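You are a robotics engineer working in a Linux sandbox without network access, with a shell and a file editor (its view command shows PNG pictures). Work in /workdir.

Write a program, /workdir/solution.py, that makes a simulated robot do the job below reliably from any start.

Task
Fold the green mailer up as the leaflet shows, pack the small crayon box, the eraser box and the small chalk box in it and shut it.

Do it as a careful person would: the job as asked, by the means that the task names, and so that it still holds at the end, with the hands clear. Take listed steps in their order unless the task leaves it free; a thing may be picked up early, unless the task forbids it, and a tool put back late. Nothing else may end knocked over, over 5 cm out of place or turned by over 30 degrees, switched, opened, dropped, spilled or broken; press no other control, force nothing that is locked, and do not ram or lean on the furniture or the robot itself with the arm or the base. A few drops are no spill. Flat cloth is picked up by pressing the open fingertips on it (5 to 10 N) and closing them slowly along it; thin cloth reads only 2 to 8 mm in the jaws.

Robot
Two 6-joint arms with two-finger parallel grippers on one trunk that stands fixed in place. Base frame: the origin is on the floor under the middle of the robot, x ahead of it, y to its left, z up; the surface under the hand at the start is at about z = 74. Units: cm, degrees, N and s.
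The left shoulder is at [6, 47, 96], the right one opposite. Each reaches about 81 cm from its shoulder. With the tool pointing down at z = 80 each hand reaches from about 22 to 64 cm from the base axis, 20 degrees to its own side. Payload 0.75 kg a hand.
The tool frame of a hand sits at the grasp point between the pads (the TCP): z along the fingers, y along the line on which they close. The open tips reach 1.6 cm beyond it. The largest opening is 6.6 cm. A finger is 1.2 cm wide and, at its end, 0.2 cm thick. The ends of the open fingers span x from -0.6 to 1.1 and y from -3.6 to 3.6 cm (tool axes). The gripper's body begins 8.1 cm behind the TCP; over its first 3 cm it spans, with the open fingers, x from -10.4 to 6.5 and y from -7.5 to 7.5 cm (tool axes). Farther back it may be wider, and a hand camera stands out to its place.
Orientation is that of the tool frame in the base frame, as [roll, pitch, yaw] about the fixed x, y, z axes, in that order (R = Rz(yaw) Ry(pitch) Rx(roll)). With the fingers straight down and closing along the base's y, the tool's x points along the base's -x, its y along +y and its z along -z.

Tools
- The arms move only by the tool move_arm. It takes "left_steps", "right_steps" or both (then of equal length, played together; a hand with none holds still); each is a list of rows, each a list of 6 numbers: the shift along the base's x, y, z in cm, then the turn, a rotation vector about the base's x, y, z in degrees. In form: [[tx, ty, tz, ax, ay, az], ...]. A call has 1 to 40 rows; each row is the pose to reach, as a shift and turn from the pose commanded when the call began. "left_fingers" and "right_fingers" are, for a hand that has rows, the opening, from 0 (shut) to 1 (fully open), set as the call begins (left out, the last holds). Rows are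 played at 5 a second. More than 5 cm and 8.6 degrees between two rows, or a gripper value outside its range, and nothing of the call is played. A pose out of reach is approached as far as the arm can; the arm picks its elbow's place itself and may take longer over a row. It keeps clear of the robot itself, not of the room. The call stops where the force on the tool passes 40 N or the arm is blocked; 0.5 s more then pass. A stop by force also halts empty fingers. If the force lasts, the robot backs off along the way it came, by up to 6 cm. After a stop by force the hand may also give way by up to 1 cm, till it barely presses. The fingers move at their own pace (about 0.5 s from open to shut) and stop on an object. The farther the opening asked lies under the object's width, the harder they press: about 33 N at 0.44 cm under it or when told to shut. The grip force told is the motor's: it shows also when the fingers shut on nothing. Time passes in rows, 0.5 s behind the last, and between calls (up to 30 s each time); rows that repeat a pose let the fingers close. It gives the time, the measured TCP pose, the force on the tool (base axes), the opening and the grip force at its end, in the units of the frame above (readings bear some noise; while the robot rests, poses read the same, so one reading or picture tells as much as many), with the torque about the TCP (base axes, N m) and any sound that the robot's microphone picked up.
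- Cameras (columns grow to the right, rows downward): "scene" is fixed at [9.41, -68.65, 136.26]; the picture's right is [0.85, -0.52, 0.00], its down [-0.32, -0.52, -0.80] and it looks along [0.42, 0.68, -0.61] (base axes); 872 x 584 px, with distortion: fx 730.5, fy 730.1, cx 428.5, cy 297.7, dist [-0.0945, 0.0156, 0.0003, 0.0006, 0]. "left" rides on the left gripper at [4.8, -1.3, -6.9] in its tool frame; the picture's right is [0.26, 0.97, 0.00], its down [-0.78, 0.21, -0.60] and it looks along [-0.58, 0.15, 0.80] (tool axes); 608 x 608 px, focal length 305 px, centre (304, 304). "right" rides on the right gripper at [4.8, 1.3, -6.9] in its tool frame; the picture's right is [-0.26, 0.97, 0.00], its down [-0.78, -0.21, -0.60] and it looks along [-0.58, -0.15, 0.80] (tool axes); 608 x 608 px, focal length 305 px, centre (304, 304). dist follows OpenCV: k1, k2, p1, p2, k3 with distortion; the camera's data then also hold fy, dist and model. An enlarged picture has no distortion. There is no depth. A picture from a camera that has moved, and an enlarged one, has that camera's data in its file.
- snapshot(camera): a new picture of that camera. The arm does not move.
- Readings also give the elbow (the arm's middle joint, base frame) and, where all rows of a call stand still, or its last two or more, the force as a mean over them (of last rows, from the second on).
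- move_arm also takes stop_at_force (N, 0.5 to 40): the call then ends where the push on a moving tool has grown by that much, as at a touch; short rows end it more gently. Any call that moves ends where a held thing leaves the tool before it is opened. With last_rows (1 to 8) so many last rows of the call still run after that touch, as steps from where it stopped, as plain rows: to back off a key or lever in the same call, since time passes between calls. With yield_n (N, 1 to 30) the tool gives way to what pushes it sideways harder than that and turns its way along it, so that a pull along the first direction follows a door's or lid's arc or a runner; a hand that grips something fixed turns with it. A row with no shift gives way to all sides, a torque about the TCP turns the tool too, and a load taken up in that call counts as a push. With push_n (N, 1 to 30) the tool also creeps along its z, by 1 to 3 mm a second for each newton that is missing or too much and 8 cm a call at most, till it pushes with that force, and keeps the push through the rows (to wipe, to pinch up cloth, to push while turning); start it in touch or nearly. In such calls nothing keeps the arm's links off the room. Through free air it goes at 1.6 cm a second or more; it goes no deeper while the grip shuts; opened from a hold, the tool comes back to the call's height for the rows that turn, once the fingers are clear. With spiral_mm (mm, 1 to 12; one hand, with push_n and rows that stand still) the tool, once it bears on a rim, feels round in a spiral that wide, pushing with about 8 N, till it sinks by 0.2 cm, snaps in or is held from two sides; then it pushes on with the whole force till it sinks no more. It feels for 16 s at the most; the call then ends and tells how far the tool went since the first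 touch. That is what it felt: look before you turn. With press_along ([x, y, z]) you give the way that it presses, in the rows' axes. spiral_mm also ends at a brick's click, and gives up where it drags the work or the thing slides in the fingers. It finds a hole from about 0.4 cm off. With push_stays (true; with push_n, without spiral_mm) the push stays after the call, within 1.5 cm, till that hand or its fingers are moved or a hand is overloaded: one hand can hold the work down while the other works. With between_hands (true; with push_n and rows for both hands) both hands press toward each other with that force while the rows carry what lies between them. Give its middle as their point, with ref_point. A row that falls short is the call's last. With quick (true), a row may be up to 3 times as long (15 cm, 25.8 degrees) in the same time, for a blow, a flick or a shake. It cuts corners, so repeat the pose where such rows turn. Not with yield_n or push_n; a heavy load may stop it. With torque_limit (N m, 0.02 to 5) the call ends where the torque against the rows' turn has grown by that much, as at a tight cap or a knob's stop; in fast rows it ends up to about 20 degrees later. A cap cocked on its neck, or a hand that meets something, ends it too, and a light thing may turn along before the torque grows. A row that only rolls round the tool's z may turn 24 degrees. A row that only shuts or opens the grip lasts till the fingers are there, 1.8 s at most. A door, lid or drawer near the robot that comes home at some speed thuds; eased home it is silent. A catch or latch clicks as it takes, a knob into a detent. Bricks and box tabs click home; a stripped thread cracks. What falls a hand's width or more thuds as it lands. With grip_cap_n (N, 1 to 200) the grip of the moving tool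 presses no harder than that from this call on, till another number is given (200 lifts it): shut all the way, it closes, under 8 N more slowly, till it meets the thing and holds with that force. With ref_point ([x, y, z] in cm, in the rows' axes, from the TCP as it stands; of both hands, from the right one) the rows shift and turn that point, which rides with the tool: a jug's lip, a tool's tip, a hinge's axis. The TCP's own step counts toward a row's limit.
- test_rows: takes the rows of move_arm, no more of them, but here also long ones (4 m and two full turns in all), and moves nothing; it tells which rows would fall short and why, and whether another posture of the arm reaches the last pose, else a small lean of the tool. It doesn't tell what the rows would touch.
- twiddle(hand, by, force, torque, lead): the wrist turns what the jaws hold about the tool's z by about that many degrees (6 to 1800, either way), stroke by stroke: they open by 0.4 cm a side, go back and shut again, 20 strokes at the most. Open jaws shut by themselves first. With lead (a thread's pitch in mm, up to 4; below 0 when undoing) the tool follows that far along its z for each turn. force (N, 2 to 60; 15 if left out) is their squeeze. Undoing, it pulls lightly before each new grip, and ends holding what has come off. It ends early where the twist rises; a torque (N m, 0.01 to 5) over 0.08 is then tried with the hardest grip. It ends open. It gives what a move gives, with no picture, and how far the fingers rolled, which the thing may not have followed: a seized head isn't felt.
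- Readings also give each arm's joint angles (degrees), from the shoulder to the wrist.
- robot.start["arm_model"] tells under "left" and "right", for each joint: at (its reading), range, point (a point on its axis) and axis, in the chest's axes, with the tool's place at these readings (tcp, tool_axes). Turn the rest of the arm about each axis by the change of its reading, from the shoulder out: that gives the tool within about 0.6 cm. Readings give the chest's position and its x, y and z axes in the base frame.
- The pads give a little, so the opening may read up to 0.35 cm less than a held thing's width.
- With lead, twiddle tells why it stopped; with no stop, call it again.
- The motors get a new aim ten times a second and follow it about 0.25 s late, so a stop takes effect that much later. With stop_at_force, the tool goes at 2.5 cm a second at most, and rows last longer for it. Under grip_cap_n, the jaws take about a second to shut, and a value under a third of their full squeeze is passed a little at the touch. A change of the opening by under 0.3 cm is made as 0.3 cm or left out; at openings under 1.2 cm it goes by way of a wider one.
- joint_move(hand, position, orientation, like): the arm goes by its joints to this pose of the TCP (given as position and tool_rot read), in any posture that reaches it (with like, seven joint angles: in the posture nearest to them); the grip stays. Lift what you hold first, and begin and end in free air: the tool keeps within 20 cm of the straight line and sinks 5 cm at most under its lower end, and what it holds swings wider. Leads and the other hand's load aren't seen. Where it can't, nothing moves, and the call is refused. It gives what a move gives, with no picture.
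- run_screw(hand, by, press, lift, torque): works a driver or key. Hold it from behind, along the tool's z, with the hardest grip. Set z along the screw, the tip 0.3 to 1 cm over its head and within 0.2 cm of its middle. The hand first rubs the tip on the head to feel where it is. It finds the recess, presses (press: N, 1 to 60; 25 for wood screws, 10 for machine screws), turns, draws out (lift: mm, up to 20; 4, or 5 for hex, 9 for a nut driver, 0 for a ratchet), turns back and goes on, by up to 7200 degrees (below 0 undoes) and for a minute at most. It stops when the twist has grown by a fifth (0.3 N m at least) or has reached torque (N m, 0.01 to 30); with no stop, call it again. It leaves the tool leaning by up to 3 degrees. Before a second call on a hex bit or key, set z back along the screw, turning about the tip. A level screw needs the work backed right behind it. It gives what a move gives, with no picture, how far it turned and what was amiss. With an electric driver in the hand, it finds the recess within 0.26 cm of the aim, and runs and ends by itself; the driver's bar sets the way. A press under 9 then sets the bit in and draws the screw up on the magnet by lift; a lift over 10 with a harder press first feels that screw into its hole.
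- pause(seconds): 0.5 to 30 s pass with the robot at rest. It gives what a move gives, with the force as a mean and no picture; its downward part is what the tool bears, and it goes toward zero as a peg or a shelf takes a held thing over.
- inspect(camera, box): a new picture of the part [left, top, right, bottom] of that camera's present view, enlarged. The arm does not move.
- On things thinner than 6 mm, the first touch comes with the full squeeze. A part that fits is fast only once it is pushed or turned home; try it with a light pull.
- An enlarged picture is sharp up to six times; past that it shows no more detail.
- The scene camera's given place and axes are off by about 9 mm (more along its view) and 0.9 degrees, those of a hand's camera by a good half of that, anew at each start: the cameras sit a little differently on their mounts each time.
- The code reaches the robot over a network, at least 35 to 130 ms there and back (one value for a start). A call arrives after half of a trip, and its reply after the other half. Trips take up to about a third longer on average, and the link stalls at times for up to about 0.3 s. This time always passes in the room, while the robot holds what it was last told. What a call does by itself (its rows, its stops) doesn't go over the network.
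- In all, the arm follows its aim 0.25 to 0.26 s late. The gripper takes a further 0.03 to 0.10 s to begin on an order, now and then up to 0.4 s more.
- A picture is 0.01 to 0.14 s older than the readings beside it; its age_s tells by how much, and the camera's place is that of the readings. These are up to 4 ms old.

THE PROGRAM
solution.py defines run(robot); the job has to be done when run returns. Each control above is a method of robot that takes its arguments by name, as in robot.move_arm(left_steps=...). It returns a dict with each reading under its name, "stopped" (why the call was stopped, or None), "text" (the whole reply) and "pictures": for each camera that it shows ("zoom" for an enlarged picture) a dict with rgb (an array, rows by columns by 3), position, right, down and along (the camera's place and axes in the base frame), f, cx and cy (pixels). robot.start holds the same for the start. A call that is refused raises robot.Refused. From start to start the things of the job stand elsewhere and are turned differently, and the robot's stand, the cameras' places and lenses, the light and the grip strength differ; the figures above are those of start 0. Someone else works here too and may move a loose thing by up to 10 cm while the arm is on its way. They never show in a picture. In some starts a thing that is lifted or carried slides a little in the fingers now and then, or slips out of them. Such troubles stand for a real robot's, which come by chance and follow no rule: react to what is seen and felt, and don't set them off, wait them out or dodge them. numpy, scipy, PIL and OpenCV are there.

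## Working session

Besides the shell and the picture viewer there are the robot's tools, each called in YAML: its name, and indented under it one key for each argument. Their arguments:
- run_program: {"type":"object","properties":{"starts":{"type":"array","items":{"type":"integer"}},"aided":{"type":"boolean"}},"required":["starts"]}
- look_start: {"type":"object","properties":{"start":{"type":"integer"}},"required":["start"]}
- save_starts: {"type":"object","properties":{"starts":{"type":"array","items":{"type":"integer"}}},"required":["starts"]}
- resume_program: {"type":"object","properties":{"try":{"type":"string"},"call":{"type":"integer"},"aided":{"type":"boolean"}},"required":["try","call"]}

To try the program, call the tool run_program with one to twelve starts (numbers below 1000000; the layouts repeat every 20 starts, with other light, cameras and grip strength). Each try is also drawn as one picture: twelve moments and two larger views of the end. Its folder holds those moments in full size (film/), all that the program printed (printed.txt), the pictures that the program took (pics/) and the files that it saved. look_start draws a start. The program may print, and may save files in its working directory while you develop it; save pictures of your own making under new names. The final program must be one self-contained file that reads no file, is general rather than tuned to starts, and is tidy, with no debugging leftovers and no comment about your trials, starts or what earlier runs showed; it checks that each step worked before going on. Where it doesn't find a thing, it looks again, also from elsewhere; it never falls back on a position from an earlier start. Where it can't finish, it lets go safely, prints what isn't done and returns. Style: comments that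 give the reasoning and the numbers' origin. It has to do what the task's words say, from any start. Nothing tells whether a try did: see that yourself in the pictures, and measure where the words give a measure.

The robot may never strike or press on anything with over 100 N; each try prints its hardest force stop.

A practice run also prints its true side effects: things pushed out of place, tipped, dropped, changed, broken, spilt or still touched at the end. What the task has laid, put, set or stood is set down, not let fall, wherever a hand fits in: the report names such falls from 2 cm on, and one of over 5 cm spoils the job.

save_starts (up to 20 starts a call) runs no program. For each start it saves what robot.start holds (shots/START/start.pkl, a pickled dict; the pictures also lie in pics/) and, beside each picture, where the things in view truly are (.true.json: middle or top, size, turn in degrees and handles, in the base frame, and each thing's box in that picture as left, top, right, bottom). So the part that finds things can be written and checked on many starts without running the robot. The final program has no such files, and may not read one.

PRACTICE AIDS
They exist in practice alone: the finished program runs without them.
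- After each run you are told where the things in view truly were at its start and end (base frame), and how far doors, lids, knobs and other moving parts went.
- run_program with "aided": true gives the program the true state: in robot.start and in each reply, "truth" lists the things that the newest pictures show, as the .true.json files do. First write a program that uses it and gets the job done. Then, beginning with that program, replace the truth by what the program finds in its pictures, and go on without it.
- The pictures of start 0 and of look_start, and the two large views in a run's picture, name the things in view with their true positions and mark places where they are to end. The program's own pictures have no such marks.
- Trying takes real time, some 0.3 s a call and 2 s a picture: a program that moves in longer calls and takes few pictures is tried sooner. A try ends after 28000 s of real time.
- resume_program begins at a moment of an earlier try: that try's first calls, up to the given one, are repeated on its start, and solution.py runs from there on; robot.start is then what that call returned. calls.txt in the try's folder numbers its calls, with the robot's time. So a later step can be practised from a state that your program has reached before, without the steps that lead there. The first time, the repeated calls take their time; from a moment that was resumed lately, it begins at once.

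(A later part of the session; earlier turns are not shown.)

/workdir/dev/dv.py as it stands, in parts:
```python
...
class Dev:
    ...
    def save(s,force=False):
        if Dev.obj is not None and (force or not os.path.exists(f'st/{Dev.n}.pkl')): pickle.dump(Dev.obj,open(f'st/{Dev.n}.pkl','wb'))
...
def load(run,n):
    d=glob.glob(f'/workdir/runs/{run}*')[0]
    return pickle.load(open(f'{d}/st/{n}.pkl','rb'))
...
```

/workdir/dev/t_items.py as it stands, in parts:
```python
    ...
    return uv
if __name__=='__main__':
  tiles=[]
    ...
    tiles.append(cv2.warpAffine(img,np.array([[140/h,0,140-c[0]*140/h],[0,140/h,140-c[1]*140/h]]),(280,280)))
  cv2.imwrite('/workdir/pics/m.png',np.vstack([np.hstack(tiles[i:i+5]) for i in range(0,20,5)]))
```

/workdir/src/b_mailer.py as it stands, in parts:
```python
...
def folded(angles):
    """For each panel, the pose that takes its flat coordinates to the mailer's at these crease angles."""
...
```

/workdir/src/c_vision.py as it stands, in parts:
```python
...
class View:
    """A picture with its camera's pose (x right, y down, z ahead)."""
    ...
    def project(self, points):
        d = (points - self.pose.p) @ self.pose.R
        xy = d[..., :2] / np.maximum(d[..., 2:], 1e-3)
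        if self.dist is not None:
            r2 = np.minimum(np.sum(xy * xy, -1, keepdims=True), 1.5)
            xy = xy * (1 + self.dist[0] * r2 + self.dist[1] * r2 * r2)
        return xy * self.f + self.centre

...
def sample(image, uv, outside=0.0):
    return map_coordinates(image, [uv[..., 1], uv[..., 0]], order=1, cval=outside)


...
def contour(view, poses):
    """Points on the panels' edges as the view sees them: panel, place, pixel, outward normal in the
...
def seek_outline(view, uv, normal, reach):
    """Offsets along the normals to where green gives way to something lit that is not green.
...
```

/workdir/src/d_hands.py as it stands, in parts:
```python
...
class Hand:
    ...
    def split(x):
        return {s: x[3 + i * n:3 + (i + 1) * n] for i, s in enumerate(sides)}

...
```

run_program:
  starts: [19,9]
  aided: true

```text
start 19: the program ran to its end; ended at 94 s after 54 calls; force stops 0; side effects: none; picture: runs/067_start19/film.png
truly, at the start (base frame, cm): green mailer middle [39.3, -16.8, 74.1], turned 45.0 degrees; small crayon box middle [35.0, 14.8, 75.2], turned 126.0 degrees; green mailer inside top [39.0, -16.6, 74.3], turned 45.0 degrees; eraser box middle [42.2, 19.5, 75.2], turned 126.0 degrees; small chalk box middle [48.9, 23.9, 75.2], turned 126.0 degrees; supply tray middle [42.2, 19.5, 74.5], turned 123.0 degrees; green mailer right lid wing middle [35.3, 1.8, 74.1], turned to 0.0 degrees (shut 90.0, open 0.0); green mailer lid middle [28.0, -5.6, 74.1], turned to -0.0 degrees (shut 90.0, open 0.0); green mailer back wall middle [33.6, -11.1, 74.1], turned to -0.0 degrees (shut 90.0, open 0.0); green mailer left lid wing middle [20.7, -12.8, 74.1], turned to 0.0 degrees (shut 90.0, open 0.0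); green mailer right back ear middle [41.7, -3.3, 74.1], turned to 0.0 degrees (shut 90.0, open 0.0); green mailer left back ear middle [25.8, -19.2, 74.1], turned to 0.0 degrees (shut 90.0, open 0.0); green mailer tuck flap middle [22.7, -0.2, 74.1], turned to -0.0 degrees (shut 90.0, open 0.0); green mailer left outer wall middle [30.6, -25.5, 74.1], turned to -0.0 degrees (shut 90.0, open 0.0); green mailer right inner wall middle [52.5, -3.7, 74.1], turned to -0.0 degrees (shut 90.0, open 0.0); green mailer left wall top middle [28.3, -27.8, 74.1], turned to -0.0 degrees (shut 90.0, open 0.0)
truly, at the end (base frame, cm): green mailer middle [39.3, -16.8, 74.1], turned 45.0 degrees; small crayon box middle [35.0, 14.8, 75.2], turned 126.0 degrees; green mailer inside top [39.0, -16.6, 74.3], turned 45.0 degrees; eraser box middle [42.2, 19.5, 75.2], turned 126.0 degrees; small chalk box middle [48.9, 23.9, 75.2], turned 126.0 degrees; green mailer right outer wall middle [48.0, -8.2, 74.1], turned to -0.0 degrees (shut 90.0, open 0.0); green mailer right back ear middle [41.7, -3.3, 74.1], turned to 0.0 degrees (shut 90.0, open 0.0); green mailer right wall top middle [50.3, -5.9, 74.1], turned to -0.0 degrees (shut 90.0, open 0.0); green mailer right front ear middle [52.8, -14.5, 74.1], turned to -0.0 degrees (shut 90.0, open 0.0); green mailer back wall middle [33.6, -11.1, 74.1], turned to -0.0 degrees (shut 90.0, open 0.0); green mailer front wall middle [45.0, -22.5, 74.1], turned to 0.0 degrees (shut 90.0, open 0.0); green mailer right inner wall middle [52.5, -3.7, 74.1], turned to -0.0 degrees (shut 90.0, open 0.0); green mailer left lid wing middle [20.7, -12.8, 74.1], turned to 0.0 degrees (shut 90.0, open 0.0); green mailer tuck flap middle [22.7,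 -0.2, 74.1], turned to -0.0 degrees (shut 90.0, open 0.0); green mailer lid middle [28.0, -5.6, 74.1], turned to -0.0 degrees (shut 90.0, open 0.0); green mailer right lid wing middle [35.3, 1.8, 74.1], turned to 0.0 degrees (shut 90.0, open 0.0)
truly, parts that move: green mailer right lid wing turns from 90 (shut) to 0 (open) degrees: 0 at the start, 0 to 0 on the way, 0 at the end; green mailer lid turns from 90 (shut) to 0 (open) degrees: -0 at the start, -0 to -0 on the way, -0 at the end; green mailer back wall turns from 90 (shut) to 0 (open) degrees: -0 at the start, -0 to -0 on the way, -0 at the end; green mailer left lid wing turns from 90 (shut) to 0 (open) degrees: 0 at the start, 0 to 0 on the way, 0 at the end; green mailer right back ear turns from 90 (shut) to 0 (open) degrees: 0 at the start, 0 to 0 on the way, 0 at the end; green mailer left back ear turns from 90 (shut) to 0 (open) degrees: 0 at the start, 0 to 0 on the way, 0 at the end; green mailer tuck flap turns from 90 (shut) to 0 (open) degrees: -0 at the start, -0 to -0 on the way, -0 at the end; green mailer left outer wall turns from 90 (shut) to 0 (open) degrees: -0 at the start, -0 to -0 on the way, -0 at the end
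Trouble at 'fold the front wall up': the flat mailer is out of reach
Trouble at 'fold the front wall up': the flat mailer is out of reach
Trouble at 'fold the front wall up': a pose is out of reach
Trouble at 'fold the front wall up': a pose is out of reach

start 9: the program ran to its end; ended at 688 s after 360 calls; force stops 0; side effects: none; picture: runs/067_start9/film.png
truly, at the start (base frame, cm): green mailer middle [41.2, -10.5, 74.1], turned -123.0 degrees; small crayon box middle [38.6, 18.8, 75.2], turned 101.0 degrees; green mailer inside top [41.6, -10.8, 74.3], turned -123.0 degrees; eraser box middle [47.1, 19.9, 75.2], turned 101.0 degrees; small chalk box middle [55.0, 21.0, 75.2], turned 101.0 degrees; green mailer front wall middle [34.5, -6.1, 74.1], turned to 0.0 degrees (shut 90.0, open 0.0); green mailer right front ear middle [28.4, -15.6, 74.1], turned to -0.0 degrees (shut 90.0, open 0.0); green mailer right outer wall middle [34.5, -20.8, 74.1], turned to -0.0 degrees (shut 90.0, open 0.0); green mailer right wall top middle [32.7, -23.5, 74.1], turned to -0.0 degrees (shut 90.0, open 0.0); green mailer left front ear middle [40.8, 3.2, 74.1], turned to -0.0 degrees (shut 90.0, open 0.0); green mailer back wall middle [48.0, -15.0, 74.1], turned to -0.0 degrees (shut 90.0, open 0.0); green mailer right inner wall middle [31.0, -26.1, 74.1], turned to -0.0 degrees (shut 90.0, open 0.0); green mailer right back ear middle [41.6, -24.3, 74.1], turned to 0.0 degrees (shut 90.0, open 0.0); green mailer left outer wall middle [48.0, -0.3, 74.1], turned to -0.0 degrees (shut 90.0, open 0.0); green mailer left wall top middle [49.8, 2.4, 74.1], turned to -0.0 degrees (shut 90.0, open 0.0); green mailer left back ear middle [54.0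, -5.5, 74.1], turned to 0.0 degrees (shut 90.0, open 0.0)
truly, at the end (base frame, cm): green mailer middle [34.4, -10.3, 74.1], turned -91.0 degrees; small crayon box middle [38.6, 18.8, 75.2], turned 101.0 degrees; green mailer inside top [34.8, -10.3, 74.3], turned -91.0 degrees; eraser box middle [47.1, 19.9, 75.2], turned 101.0 degrees; small chalk box middle [55.0, 21.0, 75.2], turned 101.0 degrees; green mailer left inner wall middle [34.6, 2.5, 82.0], turned to 1.5 degrees (shut 90.0, open 0.0); green mailer left lid wing middle [39.9, -0.1, 85.0], turned to 0.1 degrees (shut 90.0, open 0.0); green mailer left wall top middle [34.6, 2.8, 78.9], turned to 44.4 degrees (shut 90.0, open 0.0); green mailer right lid wing middle [39.6, -20.7, 85.0], turned to 0.2 degrees (shut 90.0, open 0.0); green mailer left outer wall middle [34.6, 0.9, 76.4], turned to 49.2 degrees (shut 90.0, open 0.0); green mailer left back ear middle [37.5, -1.2, 77.0], turned to 85.1 degrees (shut 90.0, open 0.0); green mailer left front ear middle [31.6, -1.1, 77.0], turned to 84.6 degrees (shut 90.0, open 0.0); green mailer right wall top middle [34.3, -19.3, 79.9], turned to 93.4 degrees (shut 90.0, open 0.0); green mailer right back ear middle [37.3, -19.4, 77.0], turned to 89.4 degrees (shut 90.0, open 0.0); green mailer right outer wall middle [34.3, -19.7, 77.1], turned to 89.5 degrees (shut 90.0, open 0.0); supply tray middle [47.1, 19.9, 74.5], turned 98.0 degrees
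truly, parts that move: green mailer front wall turns from 90 (shut) to 0 (open) degrees: 0 at the start, 0 to 142.7 on the way, 88.4 at the end; green mailer right front ear turns from 90 (shut) to 0 (open) degrees: -0 at the start, -13 to 139.6 on the way, 89.4 at the end; green mailer right outer wall turns from 90 (shut) to 0 (open) degrees: -0 at the start, -0 to 90.5 on the way, 89.5 at the end; green mailer right wall top turns from 90 (shut) to 0 (open) degrees: -0 at the start, -0 to 94.2 on the way, 93.4 at the end; green mailer left front ear turns from 90 (shut) to 0 (open) degrees: -0 at the start, -13 to 134.4 on the way, 84.6 at the end; green mailer back wall turns from 90 (shut) to 0 (open) degrees: -0 at the start, -0.1 to 138.5 on the way, 88.8 at the end; green mailer right inner wall turns from 90 (shut) to 0 (open) degrees: -0 at the start, -0 to 110.9 on the way, 85.9 at the end; green mailer right back ear turns from 90 (shut) to 0 (open) degrees: 0 at the start, -21.8 to 135 on the way, 89.4 at the end
Trouble at 'roll the left side wall': the mailer does not look as it should
Trouble at 'roll the left side wall': the mailer does not look as it should
Trouble at 'roll the left side wall': the mailer does not look as it should
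Trouble at 'roll the left side wall': the mailer does not look as it should
```

```bash
cd /workdir; cat > dev/lg <<'E'
#!/bin/bash
# lg width run-prefix [start]
cd /workdir/runs; d=$(ls -d [0-9]* | tail -1); [ -n "$2" ] && d=$(ls -d $2*_start${3:-*} | head -1); echo $d; sed -E 's/  */ /g; s/\[ /[/g; s/ \]/]/g; s/np.float64//g; s/\. / /g; s/\.\]/]/g; s/-0([] ])/0\1/g; /(lay_in|take|make_room|leave_m)/!s/ (crayon|eraser|chalk|supply)\([^)]*\)//g' $d/log.txt | cut -c1-${1:-230}
E
stat -c '%y %n' runs/067_start19/st/0.pkl runs/067_start9/st/0.pkl runs/067_start19/log.txt runs/067_start9/log.txt; dev/lg 170 067 19; dev/lg 170 067 9
```

```text
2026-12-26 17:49:58.934787480 +0000 runs/067_start19/st/0.pkl
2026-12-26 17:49:58.937795792 +0000 runs/067_start9/st/0.pkl
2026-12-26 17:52:44.800312450 +0000 runs/067_start19/log.txt
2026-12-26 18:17:03.852373990 +0000 runs/067_start9/log.txt
067_start19
[0] STEP 0 find the flat mailer
[1] survey:44 mailer(39.3,-16.8,74.1,45,0)
[18] right views 8 8 fingers 1.00 [0.34 -0.01 1.77] errors [0 -0.18 0.89 -0.9 -0.8 1.14 0 0 0.01 0.14 -0.2 0 0.01 -0.08 0.4 -0.39 -0.47 -0.28]
[35] left views 8 8 fingers 1.00 [0.44 -0.04 1.44] errors [0.81 0.27 -0.39 -2.17 -2.1 0.73 -0.19 -0.15 0.04 0.14 0.31 -0.12 0.18 -0.04 -0.19 0.26 0.58 0.35]
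[37] blank [39.54 -16.84 74.14] 44.71 again 0.98 ((0.0026148077586228917), (0.005882830734696267))
[37] STEP 1 fold the front wall up
[37] TROUBLE the flat mailer is out of reach
[38] LOOK recover:156 1 353 0.99 moved [0 0] 0 off [0.22 -0.03] -0.3 {'front': (-1, 0), 'back': (1, 0), 'lid': (-1, 0)}
[43] LOOK recover:158 3 537 0.98 moved [0 -0.1] 0 off [0.29 -0.06] -0.3 {'front': (0, 0), 'back': (1, 0), 'lid': (-2, 0), 'tuck': (2, 0)}
[43] TROUBLE the flat mailer is out of reach
[44] open_and_leave:108 l e[0 0 0] F[1 2 1] w6.59 
[46] open_and_leave:108 r e[0.1 0 -0.1] F[1 0 1] w6.59 
[48] LOOK recover:156 1 354 0.99 moved [0 0.1] 0 off [0.26 0.03] -0.3 {'front': (0, 0), 'back': (1, 0), 'lid': (-2, 0), 'tuck': (0, 0)}
[49] NOTE right hand out of reach, approached as far as the arm can: row 10 (row 10: joint 6 at its end (1 is at the shoulder); short by 0.6 cm and 1.0 degrees)
[50] NOTE right hand out of reach, approached as far as the arm can: row 2 (row 2: joint 2, 5, 6 at its end (1 is at the shoulder); short by 0.5 cm and 1.0 degrees)
[51] NOTE right hand out of reach, approached as far as the arm can: row 2 (row 2: joint 2, 5, 6 at its end (1 is at the shoulder); short by 1.7 cm and 2.0 degrees)
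[51] TROUBLE a pose is out of reach
[52] open_and_leave:108 l e[0 0 0] F[0 0 -2] w6.59 
[53] NOTE left hand out of reach, approached as far as the arm can: row 4 (row 4: the arm is stretched; short by 1.5 cm and 0.0 degrees)
[53] TROUBLE a pose is out of reach
[54] END 166s cpu 10 {'move_arm': array([30 , 122.31]), 'snapshot': array([23 , 32.48]), 'inspect': array([1 , 1.55])}
067_start9
[0] STEP 0 find the flat mailer
[1] survey:44 mailer(41.2,-10.5,74.1,-123,0)
[18] right views 8 8 fingers 1.00 [0.41 0.02 1.78] errors [0 0.04 0.4 0.91 -2.06 2.44 0 0 -0.06 -0.1 -0.54 0 0.08 -0.31 0.81 -0.03 -0.2 -0.04]
[35] left views 8 8 fingers 1.00 [0.37 0.05 1.64] errors [-0.6 0.24 -0.24 0.66 1.06 -2.18 0.14 0.07 -0.15 -0.34 0.13 0.09 0.22 0.33 0.52 -0.2 -0.13 -0.02]
[37] blank [41.45 -10.27 74.14] -123.13 again 1.00 ((0.001364269108603328), (0.014360199102090921))
[37] STEP 1 fold the front wall up
[41] LOOK drag:47 3 571 0.99 moved [0 0] 0 off [0.27 0.19] -0.2 {}
[43] drag:51 l e[0.1 0.4 1] F[-2 -9 9] w0.0 | r e[-0.1 0.1 0.6] F[10 -3 14] w0.0 
[44] drag:52 l e[-1 1.3 1] F[-7 -7 7] w0.0 | r e[-0.7 0.1 0.6] F[-4 1 6] w0.0 mailer(35.4,-18.3,74.1,-108,0)
[45] drag:57 l e[-0.7 1.2 1] F[1 7 2] w0.0 | r e[-0.7 0.4 0.6] F[-5 3 6] w0.0 mailer(34.6,-18.6,74.1,-105,0)
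[49] LOOK lay_ready:72 3 523 0.93 moved [-2.2 1.9] -11 off [0.31 0.17] 0.1 {}
[53] LOOK drag:47 3 523 0.95 moved [0 0] 0 off [0.32 0.17] 0.0 {}
[55] drag:51 l e[0.3 0.5 1.1] F[-5 -3 6] w0.0 | r e[-0.1 0 0.3] F[7 -3 17] w0.0 
[56] drag:52 l e[-0.4 1.5 1.2] F[3 6 2] w0.0 | r e[-0.4 0.2 0.4] F[0 -3 5] w0.0 mailer(34.0,-20.0,74.1,-87,0)
[57] drag:57 l e[-0.3 1.6 1.2] F[4 7 1] w0.0 | r e[-0.3 0.2 0.3] F[-2 3 3] w0.0 mailer(33.5,-20.3,74.1,-84,0)
[61] LOOK lay_ready:72 3 482 0.93 moved [0 1] -19 off [0.26 0.22] 0.3 {}
[65] LOOK drag:47 3 500 0.96 moved [0 0] 0 off [0.29 0.2] 0.3 {}
[67] drag:51 l e[0.4 0.1 1.1] F[-2 0 14] w0.0 | r e[0 -0.1 0.3] F[3 -5 17] w0.0 
[68] drag:52 l e[0 1.5 1.2] F[6 5 2] w0.0 | r e[-0.4 0 0.3] F[-1 -7 11] w0.0 mailer(33.6,-20.2,74.1,-73,0)
[69] drag:57 l e[0 1.7 1.2] F[6 6 2] w0.0 | r e[-0.5 0.1 0.3] F[-1 -4 11] w0.0 mailer(33.3,-20.4,74.1,-71,0)
[73] LOOK lay_ready:72 3 505 0.97 moved [0.1 0.8] -5 off [0.24 0.18] 0.2 {}
[78] LOOK raise_front:128 3 582 0.98 moved [0.1 0] 0 off [0.24 0.1] 0.0 {'front': (-1, 0)}
[80] pinch_up:86 r e[0 0.1 0.3] F[3 -4 15] w6.55 
[81] pinch_up:88 r e[0 0.3 0.3] F[1 -8 17] w6.03 mailer(33.3,-20.3,74.1,-69,0)
[82] pinch_up:94 r e[-0.1 0.2 0.4] F[1 -5 11] w5.98 front=15
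[83] pinch_up:94 r e[-0.1 0.1 0.3] F[1 -3 6] w5.2 front=7
[84] pinch_up:94 r e[0 0.2 -0.1] F[-1 -4 1] w1.98 
[85] pinch_up:100 r e[0 -0.1 0.2] F[0 0 5] w0.0 
[86] pinch_up:103 r e[0 0.1 0.1] F[0 -2 1] w0.0 
[87] pinch_up:104 r e[0 -0.2 0.7] F[0 -7 16] w6.37 mailer(34.7,-19.7,74.1,-69,0)
[91] LOOK pinch_up:107 3 578 0.97 [562, 562] moved [-0.2 1.8] 1 off [0.16 0.09] 0.4 {'front': (6, 6)}
[95] LOOK drag:47 3 506 0.98 moved [0 0.1] 0 off [0.22 0.14] 0.5 {}
[97] drag:51 l e[0.5 0.1 1.1] F[-11 -1 10] w0.0 | r e[0 0.3 0.4] F[1 -8 11] w0.0 
[98] drag:52 l e[0.5 1.2 1.1] F[5 4 1] w0.0 | r e[0 0.7 0.4] F[0 4 4] w0.0 mailer(33.6,-20.4,74.1,-68,0)
[99] drag:57 l e[0.6 1.3 1.1] F[7 4 2] w0.0 | r e[0 0.7 0.4] F[0 4 3] w0.0 mailer(33.0,-20.4,74.1,-67,0)
[103] LOOK lay_ready:72 3 516 0.97 moved [0 0.5] -1 off [0.24 0.14] -0.2 {}
[108] LOOK raise_front:128 3 557 0.97 moved [0.1 0] 0 off [0.27 0.08] -0.4 {'front': (4, 6)}
[110] pinch_up:86 r e[0 0.1 0.3] F[2 -4 15] w6.53 
[111] pinch_up:88 r e[-0.1 0.3 0.4] F[0 -7 13] w6.01 
[112] pinch_up:94 r e[-0.1 0.2 0.3] F[0 -5 10] w5.59 front=21
[113] pinch_up:94 r e[-0.2 0 0.4] F[1 -9 16] w5.49 front=34
[114] pinch_up:94 r e[-0.2 0 0.6] F[0 -8 15] w5.43 front=47
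[116] pinch_up:100 r e[-0.2 0 0.5] F[0 0 10] w5.43 front=27 mailer(33.4,-20.1,74.1,-67,0)
[117] STOPPED stopped in row 2 (right hand): the held thing left the tool; the commanded pose is now the measured one
[118] pinch_up:103 r e[0 -0.1 0.1] F[-1 -5 8] w4.42 
[119] pinch_up:104 r e[0 0 0] F[0 -3 3] w6.6 front=24
[123] LOOK pinch_up:107 3 536 0.98 [527, 527] moved [-0.1 0.8] 1 off [0.24 0.16] 0.3 {'front': (23, 24)}
[125] pinch_up:86 r e[0 0 0.3] F[2 -1 8] w6.58 
[126] pinch_up:88 r e[-0.1 0.1 0.4] F[0 -6 12] w5.02 front=27 mailer(34.0,-19.8,74.2,-66,0)
[127] pinch_up:94 r e[-0.1 0.2 0.4] F[0 -6 13] w4.94 front=42
[128] pinch_up:94 r e[-0.1 0.2 0.5] F[0 -5 13] w4.89 front=58
[129] pinch_up:94 r e[-0.1 0.2 0.7] F[0 -5 14] w4.68 front=74
[131] pinch_up:100 r e[-0.1 0 0.8] F[1 -3 14] w4.45 front=51
[132] pinch_up:103 r e[-0.1 0.1 0.4] F[0 -2 5] w3.98 front=54
[133] pinch_up:104 r e[-0.1 0.2 0.4] F[0 -2 1] w6.6 front=41
[137] LOOK pinch_up:107 3 531 0.97 [518, 518] moved [-0.2 0.7] 0 off [0.24 0.12] 0.3 {'front': (44, 41)}
[141] LOOK drag:47 3 471 0.97 moved [0 0.1] 0 off [0.28 0.18] 0.5 {}
[143] drag:51 l e[0.4 0.2 1.1] F[-10 0 9] w0.0 | r e[0 0.3 0.4] F[1 -4 9] w0.0 mailer(34.4,-19.9,74.1,-66,0)
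[144] drag:52 l e[0.7 1.6 1.1] F[-5 3 6] w0.0 | r e[0 0.7 0.4] F[-1 5 4] w0.0 mailer(33.7,-20.6,74.1,-67,0)
[145] drag:57 l e[0.6 1.1 1.1] F[7 2 2] w0.0 | r e[0.2 0.7 0.4] F[1 5 2] w0.0 mailer(32.8,-20.8,74.1,-65,0)
[149] LOOK lay_ready:72 3 492 0.97 moved [0.2 0.2] 1 off [0.41 0.23] 0.6 {}
[154] LOOK raise_front:128 3 525 0.98 moved [0.1 0] 0 off [0.43 0.13] 0.5 {'front': (42, 41)}
[156] pinch_up:86 r e[-0.1 0.1 0.3] F[-1 -3 15] w6.47 
[157] pinch_up:88 r e[-0.2 0.7 0.4] F[0 -4 11] w3.74 front=51 mailer(33.3,-20.5,74.1,-65,0)
[158] pinch_up:94 r e[-0.1 0.7 0.2] F[0 -1 4] w2.11 front=81
[159] pinch_up:94 r e[-0.1 0.3 0] F[0 -4 3] w0.29 front=116 mailer(32.5,-21.0,74.2,-65,0)
[160] pinch_up:94 r e[-0.2 0 0.5] F[1 -7 10] w0.26 front=131 mailer(32.9,-20.7,74.1,-65,0)
[162] pinch_up:100 r e[-0.1 0.1 0.4] F[0 -1 10] w0.26 front=92
[163] pinch_up:103 r e[-0.1 0 -0.2] F[0 2 -3] w0.23 
[164] pinch_up:104 r e[-0.1 -0.1 -0.1] F[-1 2 -3] w2.55 front=77
[168] LOOK pinch_up:107 3 558 0.91 [502, 502] moved [0.1 0.5] 0 off [0.62 0.11] 0.2 {'front': (75, 77)}
[170] shut_on_card:113 r e[-0.1 0 0] F[0 -3 1] w0.18 front=89
[171] raise_front:140 r e[-0.1 0.2 0.3] F[0 -4 6] w0.21 front=143 earFL=-13 earFR=-13 mailer(33.6,-20.5,74.2,-65,0)
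[172] raise_front:141 r e[0 -0.1 0] F[0 3 -1] w0.18 front=91 earFL=-1 earFR=-1
[173] open_and_leave:108 r e[0 -0.2 0] F[0 3 -2] w2.99 front=84
[177] LOOK raise_front:144 3 555 0.99 moved [0.1 -0.1] -1 off [0.26 0.06] 0.5 {'front': (88, 84)}
[178] STEP 2 fold the back wall up
[182] LOOK raise_back:168 3 500 0.99 moved [-0.1 0.2] 0 off [0.37 0.17] 0.6 {'earBR': (0, 0)}
[184] pinch_up:86 r e[-0.1 0.6 0.8] F[-1 -7 15] w5.8 
[185] pinch_up:88 r e[-0.1 0.8 0.8] F[0 -6 15] w5.23 mailer(34.0,-20.5,74.2,-65,0)
[186] pinch_up:94 r e[0.2 0.8 0.8] F[2 -3 10] w4.47 earBR=16
[187] pinch_up:94 r e[0.5 0.8 0.9] F[3 -5 12] w4.47 earBR=25
[188] pinch_up:94 r e[0.5 0.8 1] F[2 -4 12] w4.47 earBR=33
[189] pinch_up:94 r e[0.5 0.8 1] F[3 -3 12] w4.45 earBR=49
[191] pinch_up:100 r e[0.6 0.8 1] F[1 3 6] w4.32 earBR=25
[192] STOPPED stopped in row 2 (right hand): the held thing left the tool; the commanded pose is now the measured one
[193] pinch_up:103 r e[0 0 -0.1] F[1 -4 1] w0.0 earBR=20 mailer(33.4,-19.7,74.2,-67,0)
[194] pinch_up:104 r e[0.3 0.1 0.1] F[2 -3 6] w5.72 earBR=0 mailer(32.9,-18.8,74.2,-66,0)
[195] pinch_up:105 earBR=10
[198] LOOK pinch_up:107 3 447 0.97 [434, 434] moved [-2.1 0.4] 0 off [0.29 0.19] 0.3 {'earBR': (11, 10)}
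[202] LOOK raise_back:168 3 485 0.96 moved [0 0] 0 off [0.29 0.18] 0.3 {'earBR': (10, 10)}
[204] pinch_up:86 r e[0 0.3 0.8] F[0 -8 13] w5.8 
[205] pinch_up:88 r e[-0.1 0.6 0.9] F[1 -6 15] w4.99 mailer(33.5,-18.4,74.2,-66,0)
[206] pinch_up:94 r e[0.3 0.6 0.9] F[2 -5 12] w4.47 earBR=27
[207] pinch_up:94 r e[0.6 0.7 1] F[3 -5 14] w4.42 earBR=35
[208] pinch_up:94 r e[0.6 0.7 1] F[3 -6 14] w4.39 earBR=43
[209] pinch_up:94 r e[0.5 0.7 1.1] F[4 -5 14] w4.32 earBR=60
[211] pinch_up:100 r e[0.7 0.7 1.1] F[0 2 8] w4.16 earBR=36
[212] STOPPED stopped in row 2 (right hand): the held thing left the tool; the commanded pose is now the measured one
[213] pinch_up:103 r e[0.6 0.2 0.5] F[2 -1 14] w3.07 earBR=40 mailer(33.2,-17.7,74.2,-67,0)
[214] pinch_up:104 r e[0.4 0 0.1] F[2 0 10] w5.67 earBR=33
[218] LOOK pinch_up:107 3 488 0.96 [470, 470] moved [-0.9 0.6] -2 off [0.35 0.13] -0.3 {'earBR': (36, 33)}
[221] shut_on_card:113 r e[0.1 0.1 0.1] F[1 7 -2] w0.18 earBR=54
[223] raise_back:179 r e[0 0.3 0.2] F[1 2 -1] w0.18 back=103 earBR=-6 mailer(32.9,-18.0,74.2,-64,1)
[224] raise_back:180 r e[0.1 0.1 0.1] F[0 -4 3] w0.18 back=68 earBR=3 mailer(33.0,-17.9,74.4,-66,2)
[225] open_and_leave:108 r e[0.1 0.1 0] F[0 -1 -2] w2.99 back=54 mailer(33.0,-17.9,74.2,-66,0)
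[230] LOOK raise_back:186 3 413 0.82 moved [0.2 -0.4] 2 off [0.06 0.1] 0.2 {'earBR': (3, 4)}
[232] shut_on_card:113 r e[0 0.1 0.1] F[-1 -5 2] w0.18 
[234] raise_back:191 r e[-0.1 0.2 0.3] F[0 1 0] w0.18 back=138 earBR=-22 mailer(32.6,-17.8,74.3,-66,1)
[235] raise_back:192 r e[0 0.2 0.1] F[0 -4 0] w0.18 back=85 earBR=0
[236] open_and_leave:108 r e[0 0.2 0] F[0 -1 0] w2.99 back=79
[241] LOOK raise_back:196 3 388 0.94 moved [0 0] 0 off [0.37 0.13] 0.4 {}
[241] STEP 3 fold the left ears in
[245] LOOK hold:129 3 364 0.96 moved [0 0] 0 off [0.32 0.15] 0.3 {'front': (86, 83)}
[247] shut_on_card:113 r e[0 0.1 0] F[0 3 0] w0.18 
[248] hold:135 r e[-0.1 0.1 0.2] F[1 1 2] w0.18 
[249] hold:139 r e[-0.1 0.2 0.2] F[1 3 0] w0.18 back=75 mailer(32.8,-20.2,74.2,-95,0)
[252] LOOK fold_ears:32 2 336 0.95 moved [-0.2 0] 0 off [0.34 0.19] 0.5 {'back': (77, 75)}
[254] fold_ears:36 l e[0 -0.2 -0.1] F[-5 -4 3] w0.0 earBL=129
[255] fold_ears:37 l e[0.1 -0.2 -0.1] F[-4 -4 3] w0.0 back=73
[256] fold_ears:38 earBL=76
[258] fold_ears:36 l e[-0.3 0.3 -0.1] F[-8 -5 1] w0.0 earFL=127
[259] fold_ears:37 l e[-0.2 0.3 -0.1] F[-8 -4 1] w0.0 earFL=134
[260] fold_ears:38 earFL=78
[263] LOOK fold_ears:41 2 381 0.97 moved [0.2 -0.2] -1 off [0.35 0.23] -0.3 {'earFL': (75, 78)}
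[263] STEP 4 fold the right ears in
[264] let_go:120 r e[0 -0.1 0] F[-1 3 0] w0.18 front=89 mailer(32.4,-20.3,74.2,-96,0)
[265] open_and_leave:108 r e[0 -0.1 0.1] F[0 -1 -1] w3.48 front=84
[271] LOOK hold:129 3 472 0.95 moved [0.1 -0.2] 0 off [0.28 0.06] 0.6 {'front': (87, 84)}
[273] shut_on_card:113 l e[0.1 -0.1 0] F[-8 -4 2] w0.18 front=87
[274] hold:135 l e[0.3 0.3 0.7] F[7 3 0] w0.18 
[275] hold:139 l e[0.2 0.5 0.7] F[-8 -1 6] w0.18 front=84 mailer(33.2,-20.6,74.2,-88,0)
[278] LOOK fold_ears:32 2 313 0.98 moved [0.2 0.3] 0 off [0.27 0.12] 0.1 {'back': (73, 72), 'earFR': (1, -1)}
[280] fold_ears:36 r e[0 0.1 0] F[2 2 -2] w0.0 earBR=135
[281] fold_ears:37 r e[0 0 0.1] F[1 2 -2] w0.0 
[282] fold_ears:38 earBR=78
[284] fold_ears:36 r e[0.2 0 0.1] F[2 2 -1] w0.0 earFR=138 mailer(33.3,-20.6,74.2,-86,0)
[285] fold_ears:37 r e[0.1 0 0.1] F[2 -2 2] w0.0 
[286] fold_ears:38 earFR=81
[289] LOOK fold_ears:41 2 326 0.98 moved [0.1 0] 1 off [0.25 0.09] 0.2 {'earFR': (74, 81)}
[289] STEP 5 roll the right side wall
[290] let_go:120 l e[0.2 0 0.1] F[9 3 -2] w0.18 front=89
[291] open_and_leave:108 l e[0.1 0 0] F[-9 -2 1] w3.48 front=84
[297] LOOK hold:129 3 571 0.88 moved [0 0] 0 off [0.27 0.18] 0.1 {}
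[299] shut_on_card:113 l e[0.1 0.2 0.1] F[3 4 2] w0.18 
[300] hold:135 l e[0.2 0.3 0.9] F[5 4 1] w0.18 back=88 lid=3
[301] hold:139 l e[0.3 0.1 0.9] F[-6 -4 6] w0.18 mailer(32.6,-20.7,74.2,-90,0)
[304] LOOK raise_flap:53 2 379 0.88 moved [0.2 0] 0 off [0.27 0.12] 0.2 {}
[305] raise_flap:56 l e[0.1 0.1 0.5] F[4 3 -2] w0.18 | r e[0.1 0.2 -0.1] F[0 -2 2] w4.99 outerL=8 mailer(32.6,-20.4,75.5,-90,8)
[306] raise_flap:57 r e[0.2 0.1 -0.1] F[1 2 -3] w4.99 
[307] raise_flap:60 l e[0.2 0.4 0.9] F[-7 -3 6] w0.18 | r e[0.1 0 -0.2] F[1 2 -4] w4.99 outerR=16 topR=8 innerR=7 mailer(32.7,-20.6,74.2,-90,1)
[308] raise_flap:61 r e[-0.1 0.1 0.1] F[1 0 3] w4.99 earFR=90 earBR=90 outerR=90 topR=84 innerR=11
[309] raise_flap:62 outerL=1 outerR=50 topR=47 innerR=2
[312] LOOK fold_side:141 2 242 0.86 moved [-0.1 0.1] 0 off [0.25 0.19] -0.3 {'topR': (40, 47), 'innerR': (7, 2)}
[314] lay_over:84 r e[-0.3 0.2 0.3] F[-1 0 6] w6.6 front=82 outerR=82 topR=78 innerR=30
[315] roll_flap:107 r e[0 0.3 0.2] F[3 -1 3] w3.9 outerR=90 topR=86 innerR=57 mailer(32.5,-21.1,74.1,-89,0)
[316] roll_flap:108 r e[0.1 0.2 0.1] F[3 -2 2] w2.73 topR=90 innerR=71 mailer(32.7,-20.8,74.1,-91,0)
[317] clamp:93 r e[0.3 0.2 0.2] F[2 1 5] w0.86 topR=69 innerR=111
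[318] roll_flap:110 r e[0.3 0.2 0.6] F[5 -3 21] w0.86 
[319] roll_flap:111 r e[-0.2 0 0] F[-3 2 -3] w2.0 innerR=97
[320] roll_flap:112 r e[-0.1 0 -0.1] F[-2 2 -3] w2.0 
[321] roll_flap:113 r e[0.3 -0.1 -0.1] F[-1 2 0] w0.88 innerR=109
[322] NOTE heard: click
[322] roll_flap:114 r e[0.3 0.2 0.3] F[9 -7 17] w0.86 front=87 topR=80 innerR=100
[323] roll_flap:115 r e[-0.1 0.2 0] F[-1 -1 -3] w3.07 
[327] LOOK fold_side:145 2 198 0.81 [147, 154] moved [0.2 0.1] 1 off [0.18 0.04] 0.6 {'front': (89, 88)}
[329] press_home:126 r e[-0.2 0.2 0.6] F[8 -7 22] w0.0 topR=94 innerR=86
[330] STEP 6 roll the left side wall
[331] open_and_leave:108 l e[0.1 0.1 0.3] F[2 2 -3] w3.48 
[337] LOOK hold:129 3 478 0.71 moved [-0.1 0.2] -1 off [0.37 0.12] -0.0 {}
[339] shut_on_card:113 r e[0 0.2 0] F[1 -3 3] w0.21 mailer(33.3,-20.7,74.2,-91,0)
[340] hold:135 r e[-0.1 0.4 0.4] F[3 2 6] w0.21 
[343] LOOK raise_flap:53 2 238 0.62 moved [-0.3 0.5] 0 off [0.45 0.24] 1.3 {'back': (98, 91), 'topR': (86, 94), 'innerR': (93, 86)}
[344] raise_flap:56 r e[-0.1 0.2 0] F[-1 -2 2] w0.21 | l e[0 0.1 0] F[0 0 0] w4.99 lid=0 mailer(33.2,-20.9,75.6,-90,8)
[345] raise_flap:57 l e[0.1 0.1 0] F[-3 -2 2] w4.99 
[346] raise_flap:60 r e[0.1 0.3 0.4] F[1 1 4] w0.21 | l e[-0.1 0.2 -0.4] F[-1 1 -4] w4.99 outerL=14 topL=10 innerL=8 mailer(33.2,-20.8,74.2,-91,0)
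[347] raise_flap:61 l e[0.2 0.1 0.4] F[-4 -2 3] w4.99 lid=4 earFL=90 outerL=90 topL=80
[348] raise_flap:62 topL=44 innerL=2
[349] hold:139 r e[0.1 0.5 0.4] F[3 -3 5] w0.21 outerL=76 topL=51 mailer(34.4,-10.5,74.1,-91,0)
[352] LOOK fold_side:141 2 199 0.53 moved [0.2 -0.2] 1 off [0.61 0.1] 1.7 {'back': (98, 89), 'innerL': (8, 2), 'topR': (85, 93)}
[352] TROUBLE the mailer does not look as it should
[353] open_and_leave:108 r e[-0.1 0.3 0.2] F[0 -1 -2] w2.52 lid=1
[354] open_and_leave:109 topL=44
[355] LOOK recover:156 1 75 0.43 moved [0 -0.1] 1 off [0.69 0.28] 2.0 {'lid': (5, 1), 'tuck': (1, 0), 'innerL': (9, 2), 'topR': (86, 93)}
[355] TROUBLE the mailer does not look as it should
[356] open_and_leave:108 r e[0 0 0] F[-1 3 -2] w2.52 
[357] open_and_leave:109 earFL=85 earBL=85 outerL=49
[358] LOOK recover:156 1 98 0.50 moved [-0.1 0] 2 off [0.8 0.33] 2.7 {'earFL': (76, 85), 'earBL': (75, 85), 'innerL': (9, 2), 'topR': (86, 93)}
[358] TROUBLE the mailer does not look as it should
[359] LOOK recover:156 1 99 0.51 moved [0 0] 2 off [0.81 0.32] 2.8 {'earFL': (76, 85), 'earBL': (75, 85), 'innerL': (9, 2), 'topR': (86, 93)}
[359] TROUBLE the mailer does not look as it should
[360] END 1625s cpu 35 {'move_arm': array([231 , 1349.25]), 'snapshot': array([123 , 175.03]), 'pause': array([5 , 66.19]), 'inspect': array([1 , 2.54])}
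```

```bash
cd /workdir; cat dev/vw.py; cat > dev/lk.py <<'E'
"""replay a look: lk.py run start n -> overlay; green=found, red=against"""
from ex import *
import json
from PIL import Image
def picture(d,cam,k):
    """k-th picture taken (by call number)"""
    names=sorted(glob.glob(f'{d}/pics/*_{cam}.png'),key=lambda s:int(os.path.basename(s).split('_')[0]))
    return names
def load_look(d,n):
    L=pickle.load(open(f'{d}/looks/{n}.pkl','rb'))
    calls=[l.split() for l in open(f'{d}/texts.txt') if l.startswith('--- ')]
    snaps=[int(c[1]) for c in calls if c[2] in('snapshot','inspect')]
    files=sorted([f for f in glob.glob(f'{d}/pics/*.png') if not os.path.basename(f).startswith('000_')],key=lambda s:int(os.path.basename(s).split('_')[0]))[-len(snaps):]
    views=[]
    for k,(cam,pose) in L['cams']:
        f=files[snaps.index(k)]; assert cam in f,(f,cam)
        p=json.load(open(f[:-3]+'json')); p['rgb']=np.array(Image.open(f).convert('RGB'))
        v=View(p); v.pose=pose; v.file=f; v.camera=cam; views.append(v)
    return L,views
def overlay(views,pose,angles,size=640):
    poses={n:pose@p for n,p in folded(angles).items()}; out=[]
    for v in views:
        panel,P,uv,normal,behind=contour(v,poses); off,found=seek_outline(v,uv,normal,3)
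        wrong=(sample(v.vote,uv-4*normal)<0)|(sample(v.vote,uv+4*normal)>0)
        c=uv.mean(0); h=max(60,np.abs(uv-c).max()+15); k=size/(2*h)
        M=np.array([[k,0,size/2-k*c[0]],[0,k,size/2-k*c[1]]]); im=cv2.warpAffine(v.rgb,M,(size,size),flags=cv2.INTER_CUBIC)
        for (u,w),f,b,x in zip(uv@M[:,:2].T+M[:,2],found,np.isinf(behind),wrong):
            if b: cv2.circle(im,(int(u),int(w)),2,(0,255,255) if f else (255,0,0) if x else (255,255,0),-1)
        out.append(im)
    return out
if __name__=='__main__':
    d=glob.glob(f'/workdir/runs/{sys.argv[1]}_start{sys.argv[2]}')[0]; ims=[]
    for n in sys.argv[3:]:
        L,views=load_look(d,int(n)); ims+=overlay(views,*L['fit'],size=480)
    while len(ims)%3: ims.append(ims[0]*0)
    Image.fromarray(np.vstack([np.hstack(ims[i:i+3]) for i in range(0,len(ims),3)])).save('/workdir/pics/m.png')
E
dev/py /workdir/dev/lk.py 067 9 337 352 355
```

```text
import sys; sys.path.insert(0,'/workdir/dev')
from dv import *
from f_survey import *
import json
def loadview(path):
    path=path[:-4] if path.endswith('.png') else path
    j=json.load(open(path+'.json')); j['rgb']=cv2.imread(path+'.png')[...,::-1].copy(); return View(j)
def overlay(view,pose,angles,k=1,col=(0,0,255),img=None):
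    if img is None: img=cv2.resize(view.rgb[...,::-1].copy(),None,fx=k,fy=k,interpolation=cv2.INTER_CUBIC)
    poses={n:pose@p for n,p in folded(angles).items()}
    S=edge_samples(0.2); P=np.zeros((len(S),3))
    for i,n in enumerate(NAMES):
        m=S[:,0]==i; P[m]=poses[n](np.c_[S[m,1:3],np.zeros(m.sum())])
    vis=(ray_hits(poses,view.pose.p,P-view.pose.p).min(1)>0.99)&view.shows(P)
    for u,v in view.project(P[vis]): cv2.circle(img,(int(round((u+.5)*k-.5)),int(round((v+.5)*k-.5))),1 if k>1 else 0,col,-1)
    return img
```

View /workdir/pics/m.png

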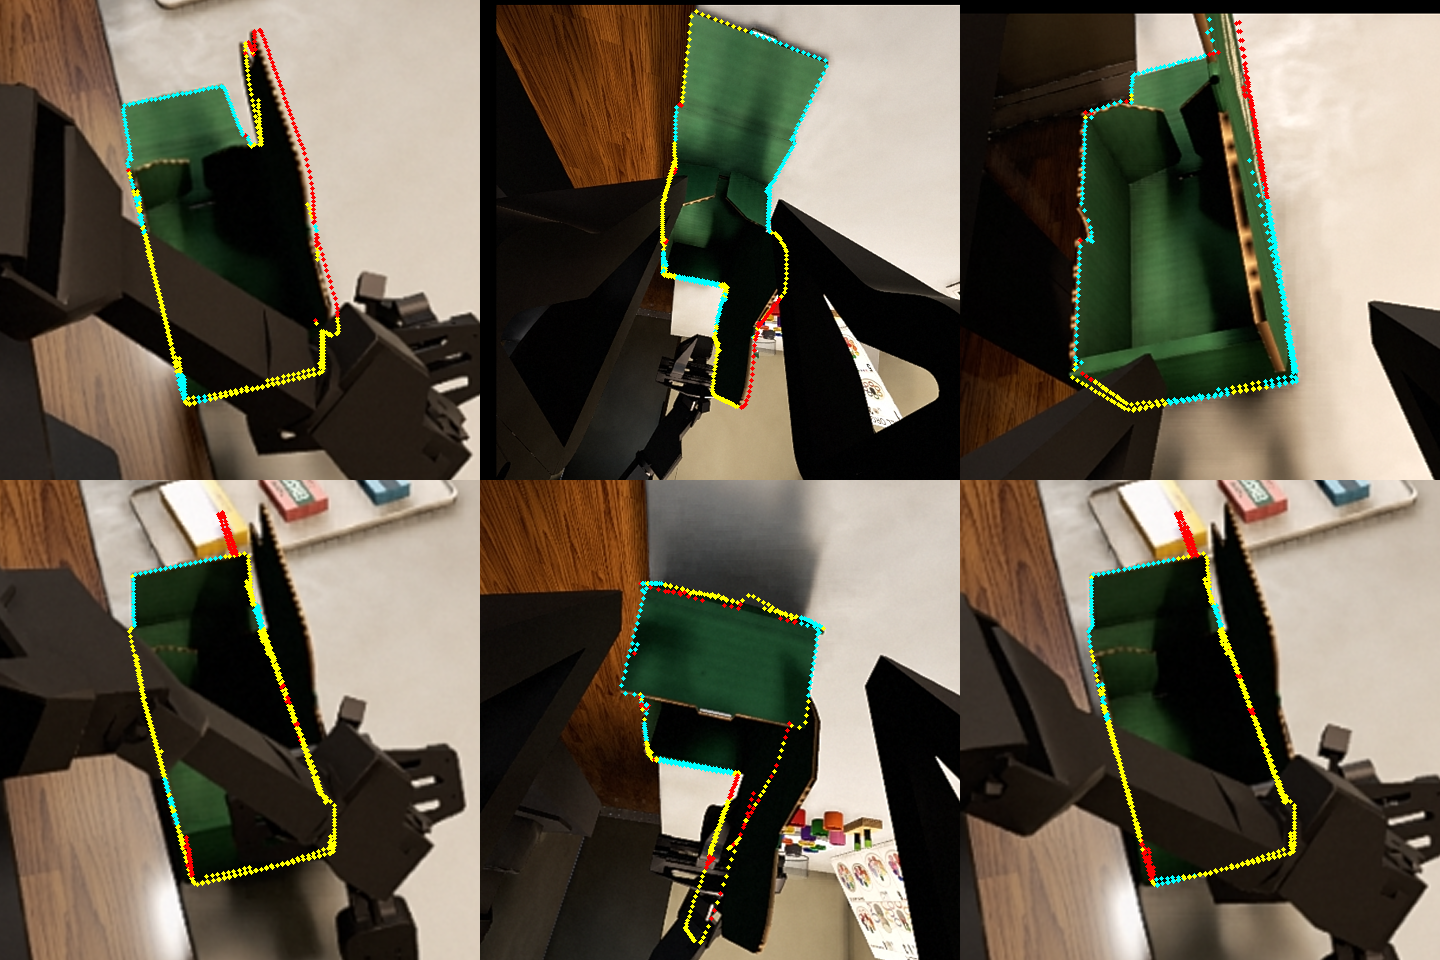

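```bash
cd /workdir; cat > /tmp/q.py <<'E'
from lk import *
d='/workdir/runs/067_start9'
L,views=load_look(d,352); ims=[]
L2,v2=load_look(d,337)
for v in views+v2[1:2]:
    poses={n:L['fit'][0]@p for n,p in folded(L['fit'][1]).items()}
    c=v.project(L['box']((0,0,6))) if v.camera=='scene' else vec(304,304); h=110 if v.camera=='scene' else 304
    crop=lambda a: cv2.resize(a[max(0,int(c[1]-h)):int(c[1]+h),max(0,int(c[0]-h)):int(c[0]+h)],(480,480),interpolation=cv2.INTER_NEAREST)
    soft=cv2.GaussianBlur(v.rgb.astype(np.float32),(0,0),1.2)
    ims.append(crop(np.clip(soft*10,0,255).astype(np.uint8)))
Image.fromarray(np.hstack(ims)).save('/workdir/pics/m.png')
v=views[0]
for P in ((0,5.2,12),(0,5.2,18),(-10,5.2,12)):
    u,w=v.project(L['box'](P)).astype(int); print(P,v.rgb[w-2:w+3,u-2:u+3].reshape(-1,3).mean(0),v.rgb[w-2:w+3,u-2:u+3].reshape(-1,3).std(0))
E
dev/py /tmp/q.py
```

```text
(0, 5.2, 12) [2.44 4.52 2.  ] [1.02 1.06 1.13]
(0, 5.2, 18) [200.68 182.92 162.68] [36.96 40.64 45.03]
(-10, 5.2, 12) [1.72 4.92 2.4 ] [0.87 1.2  0.98]
```

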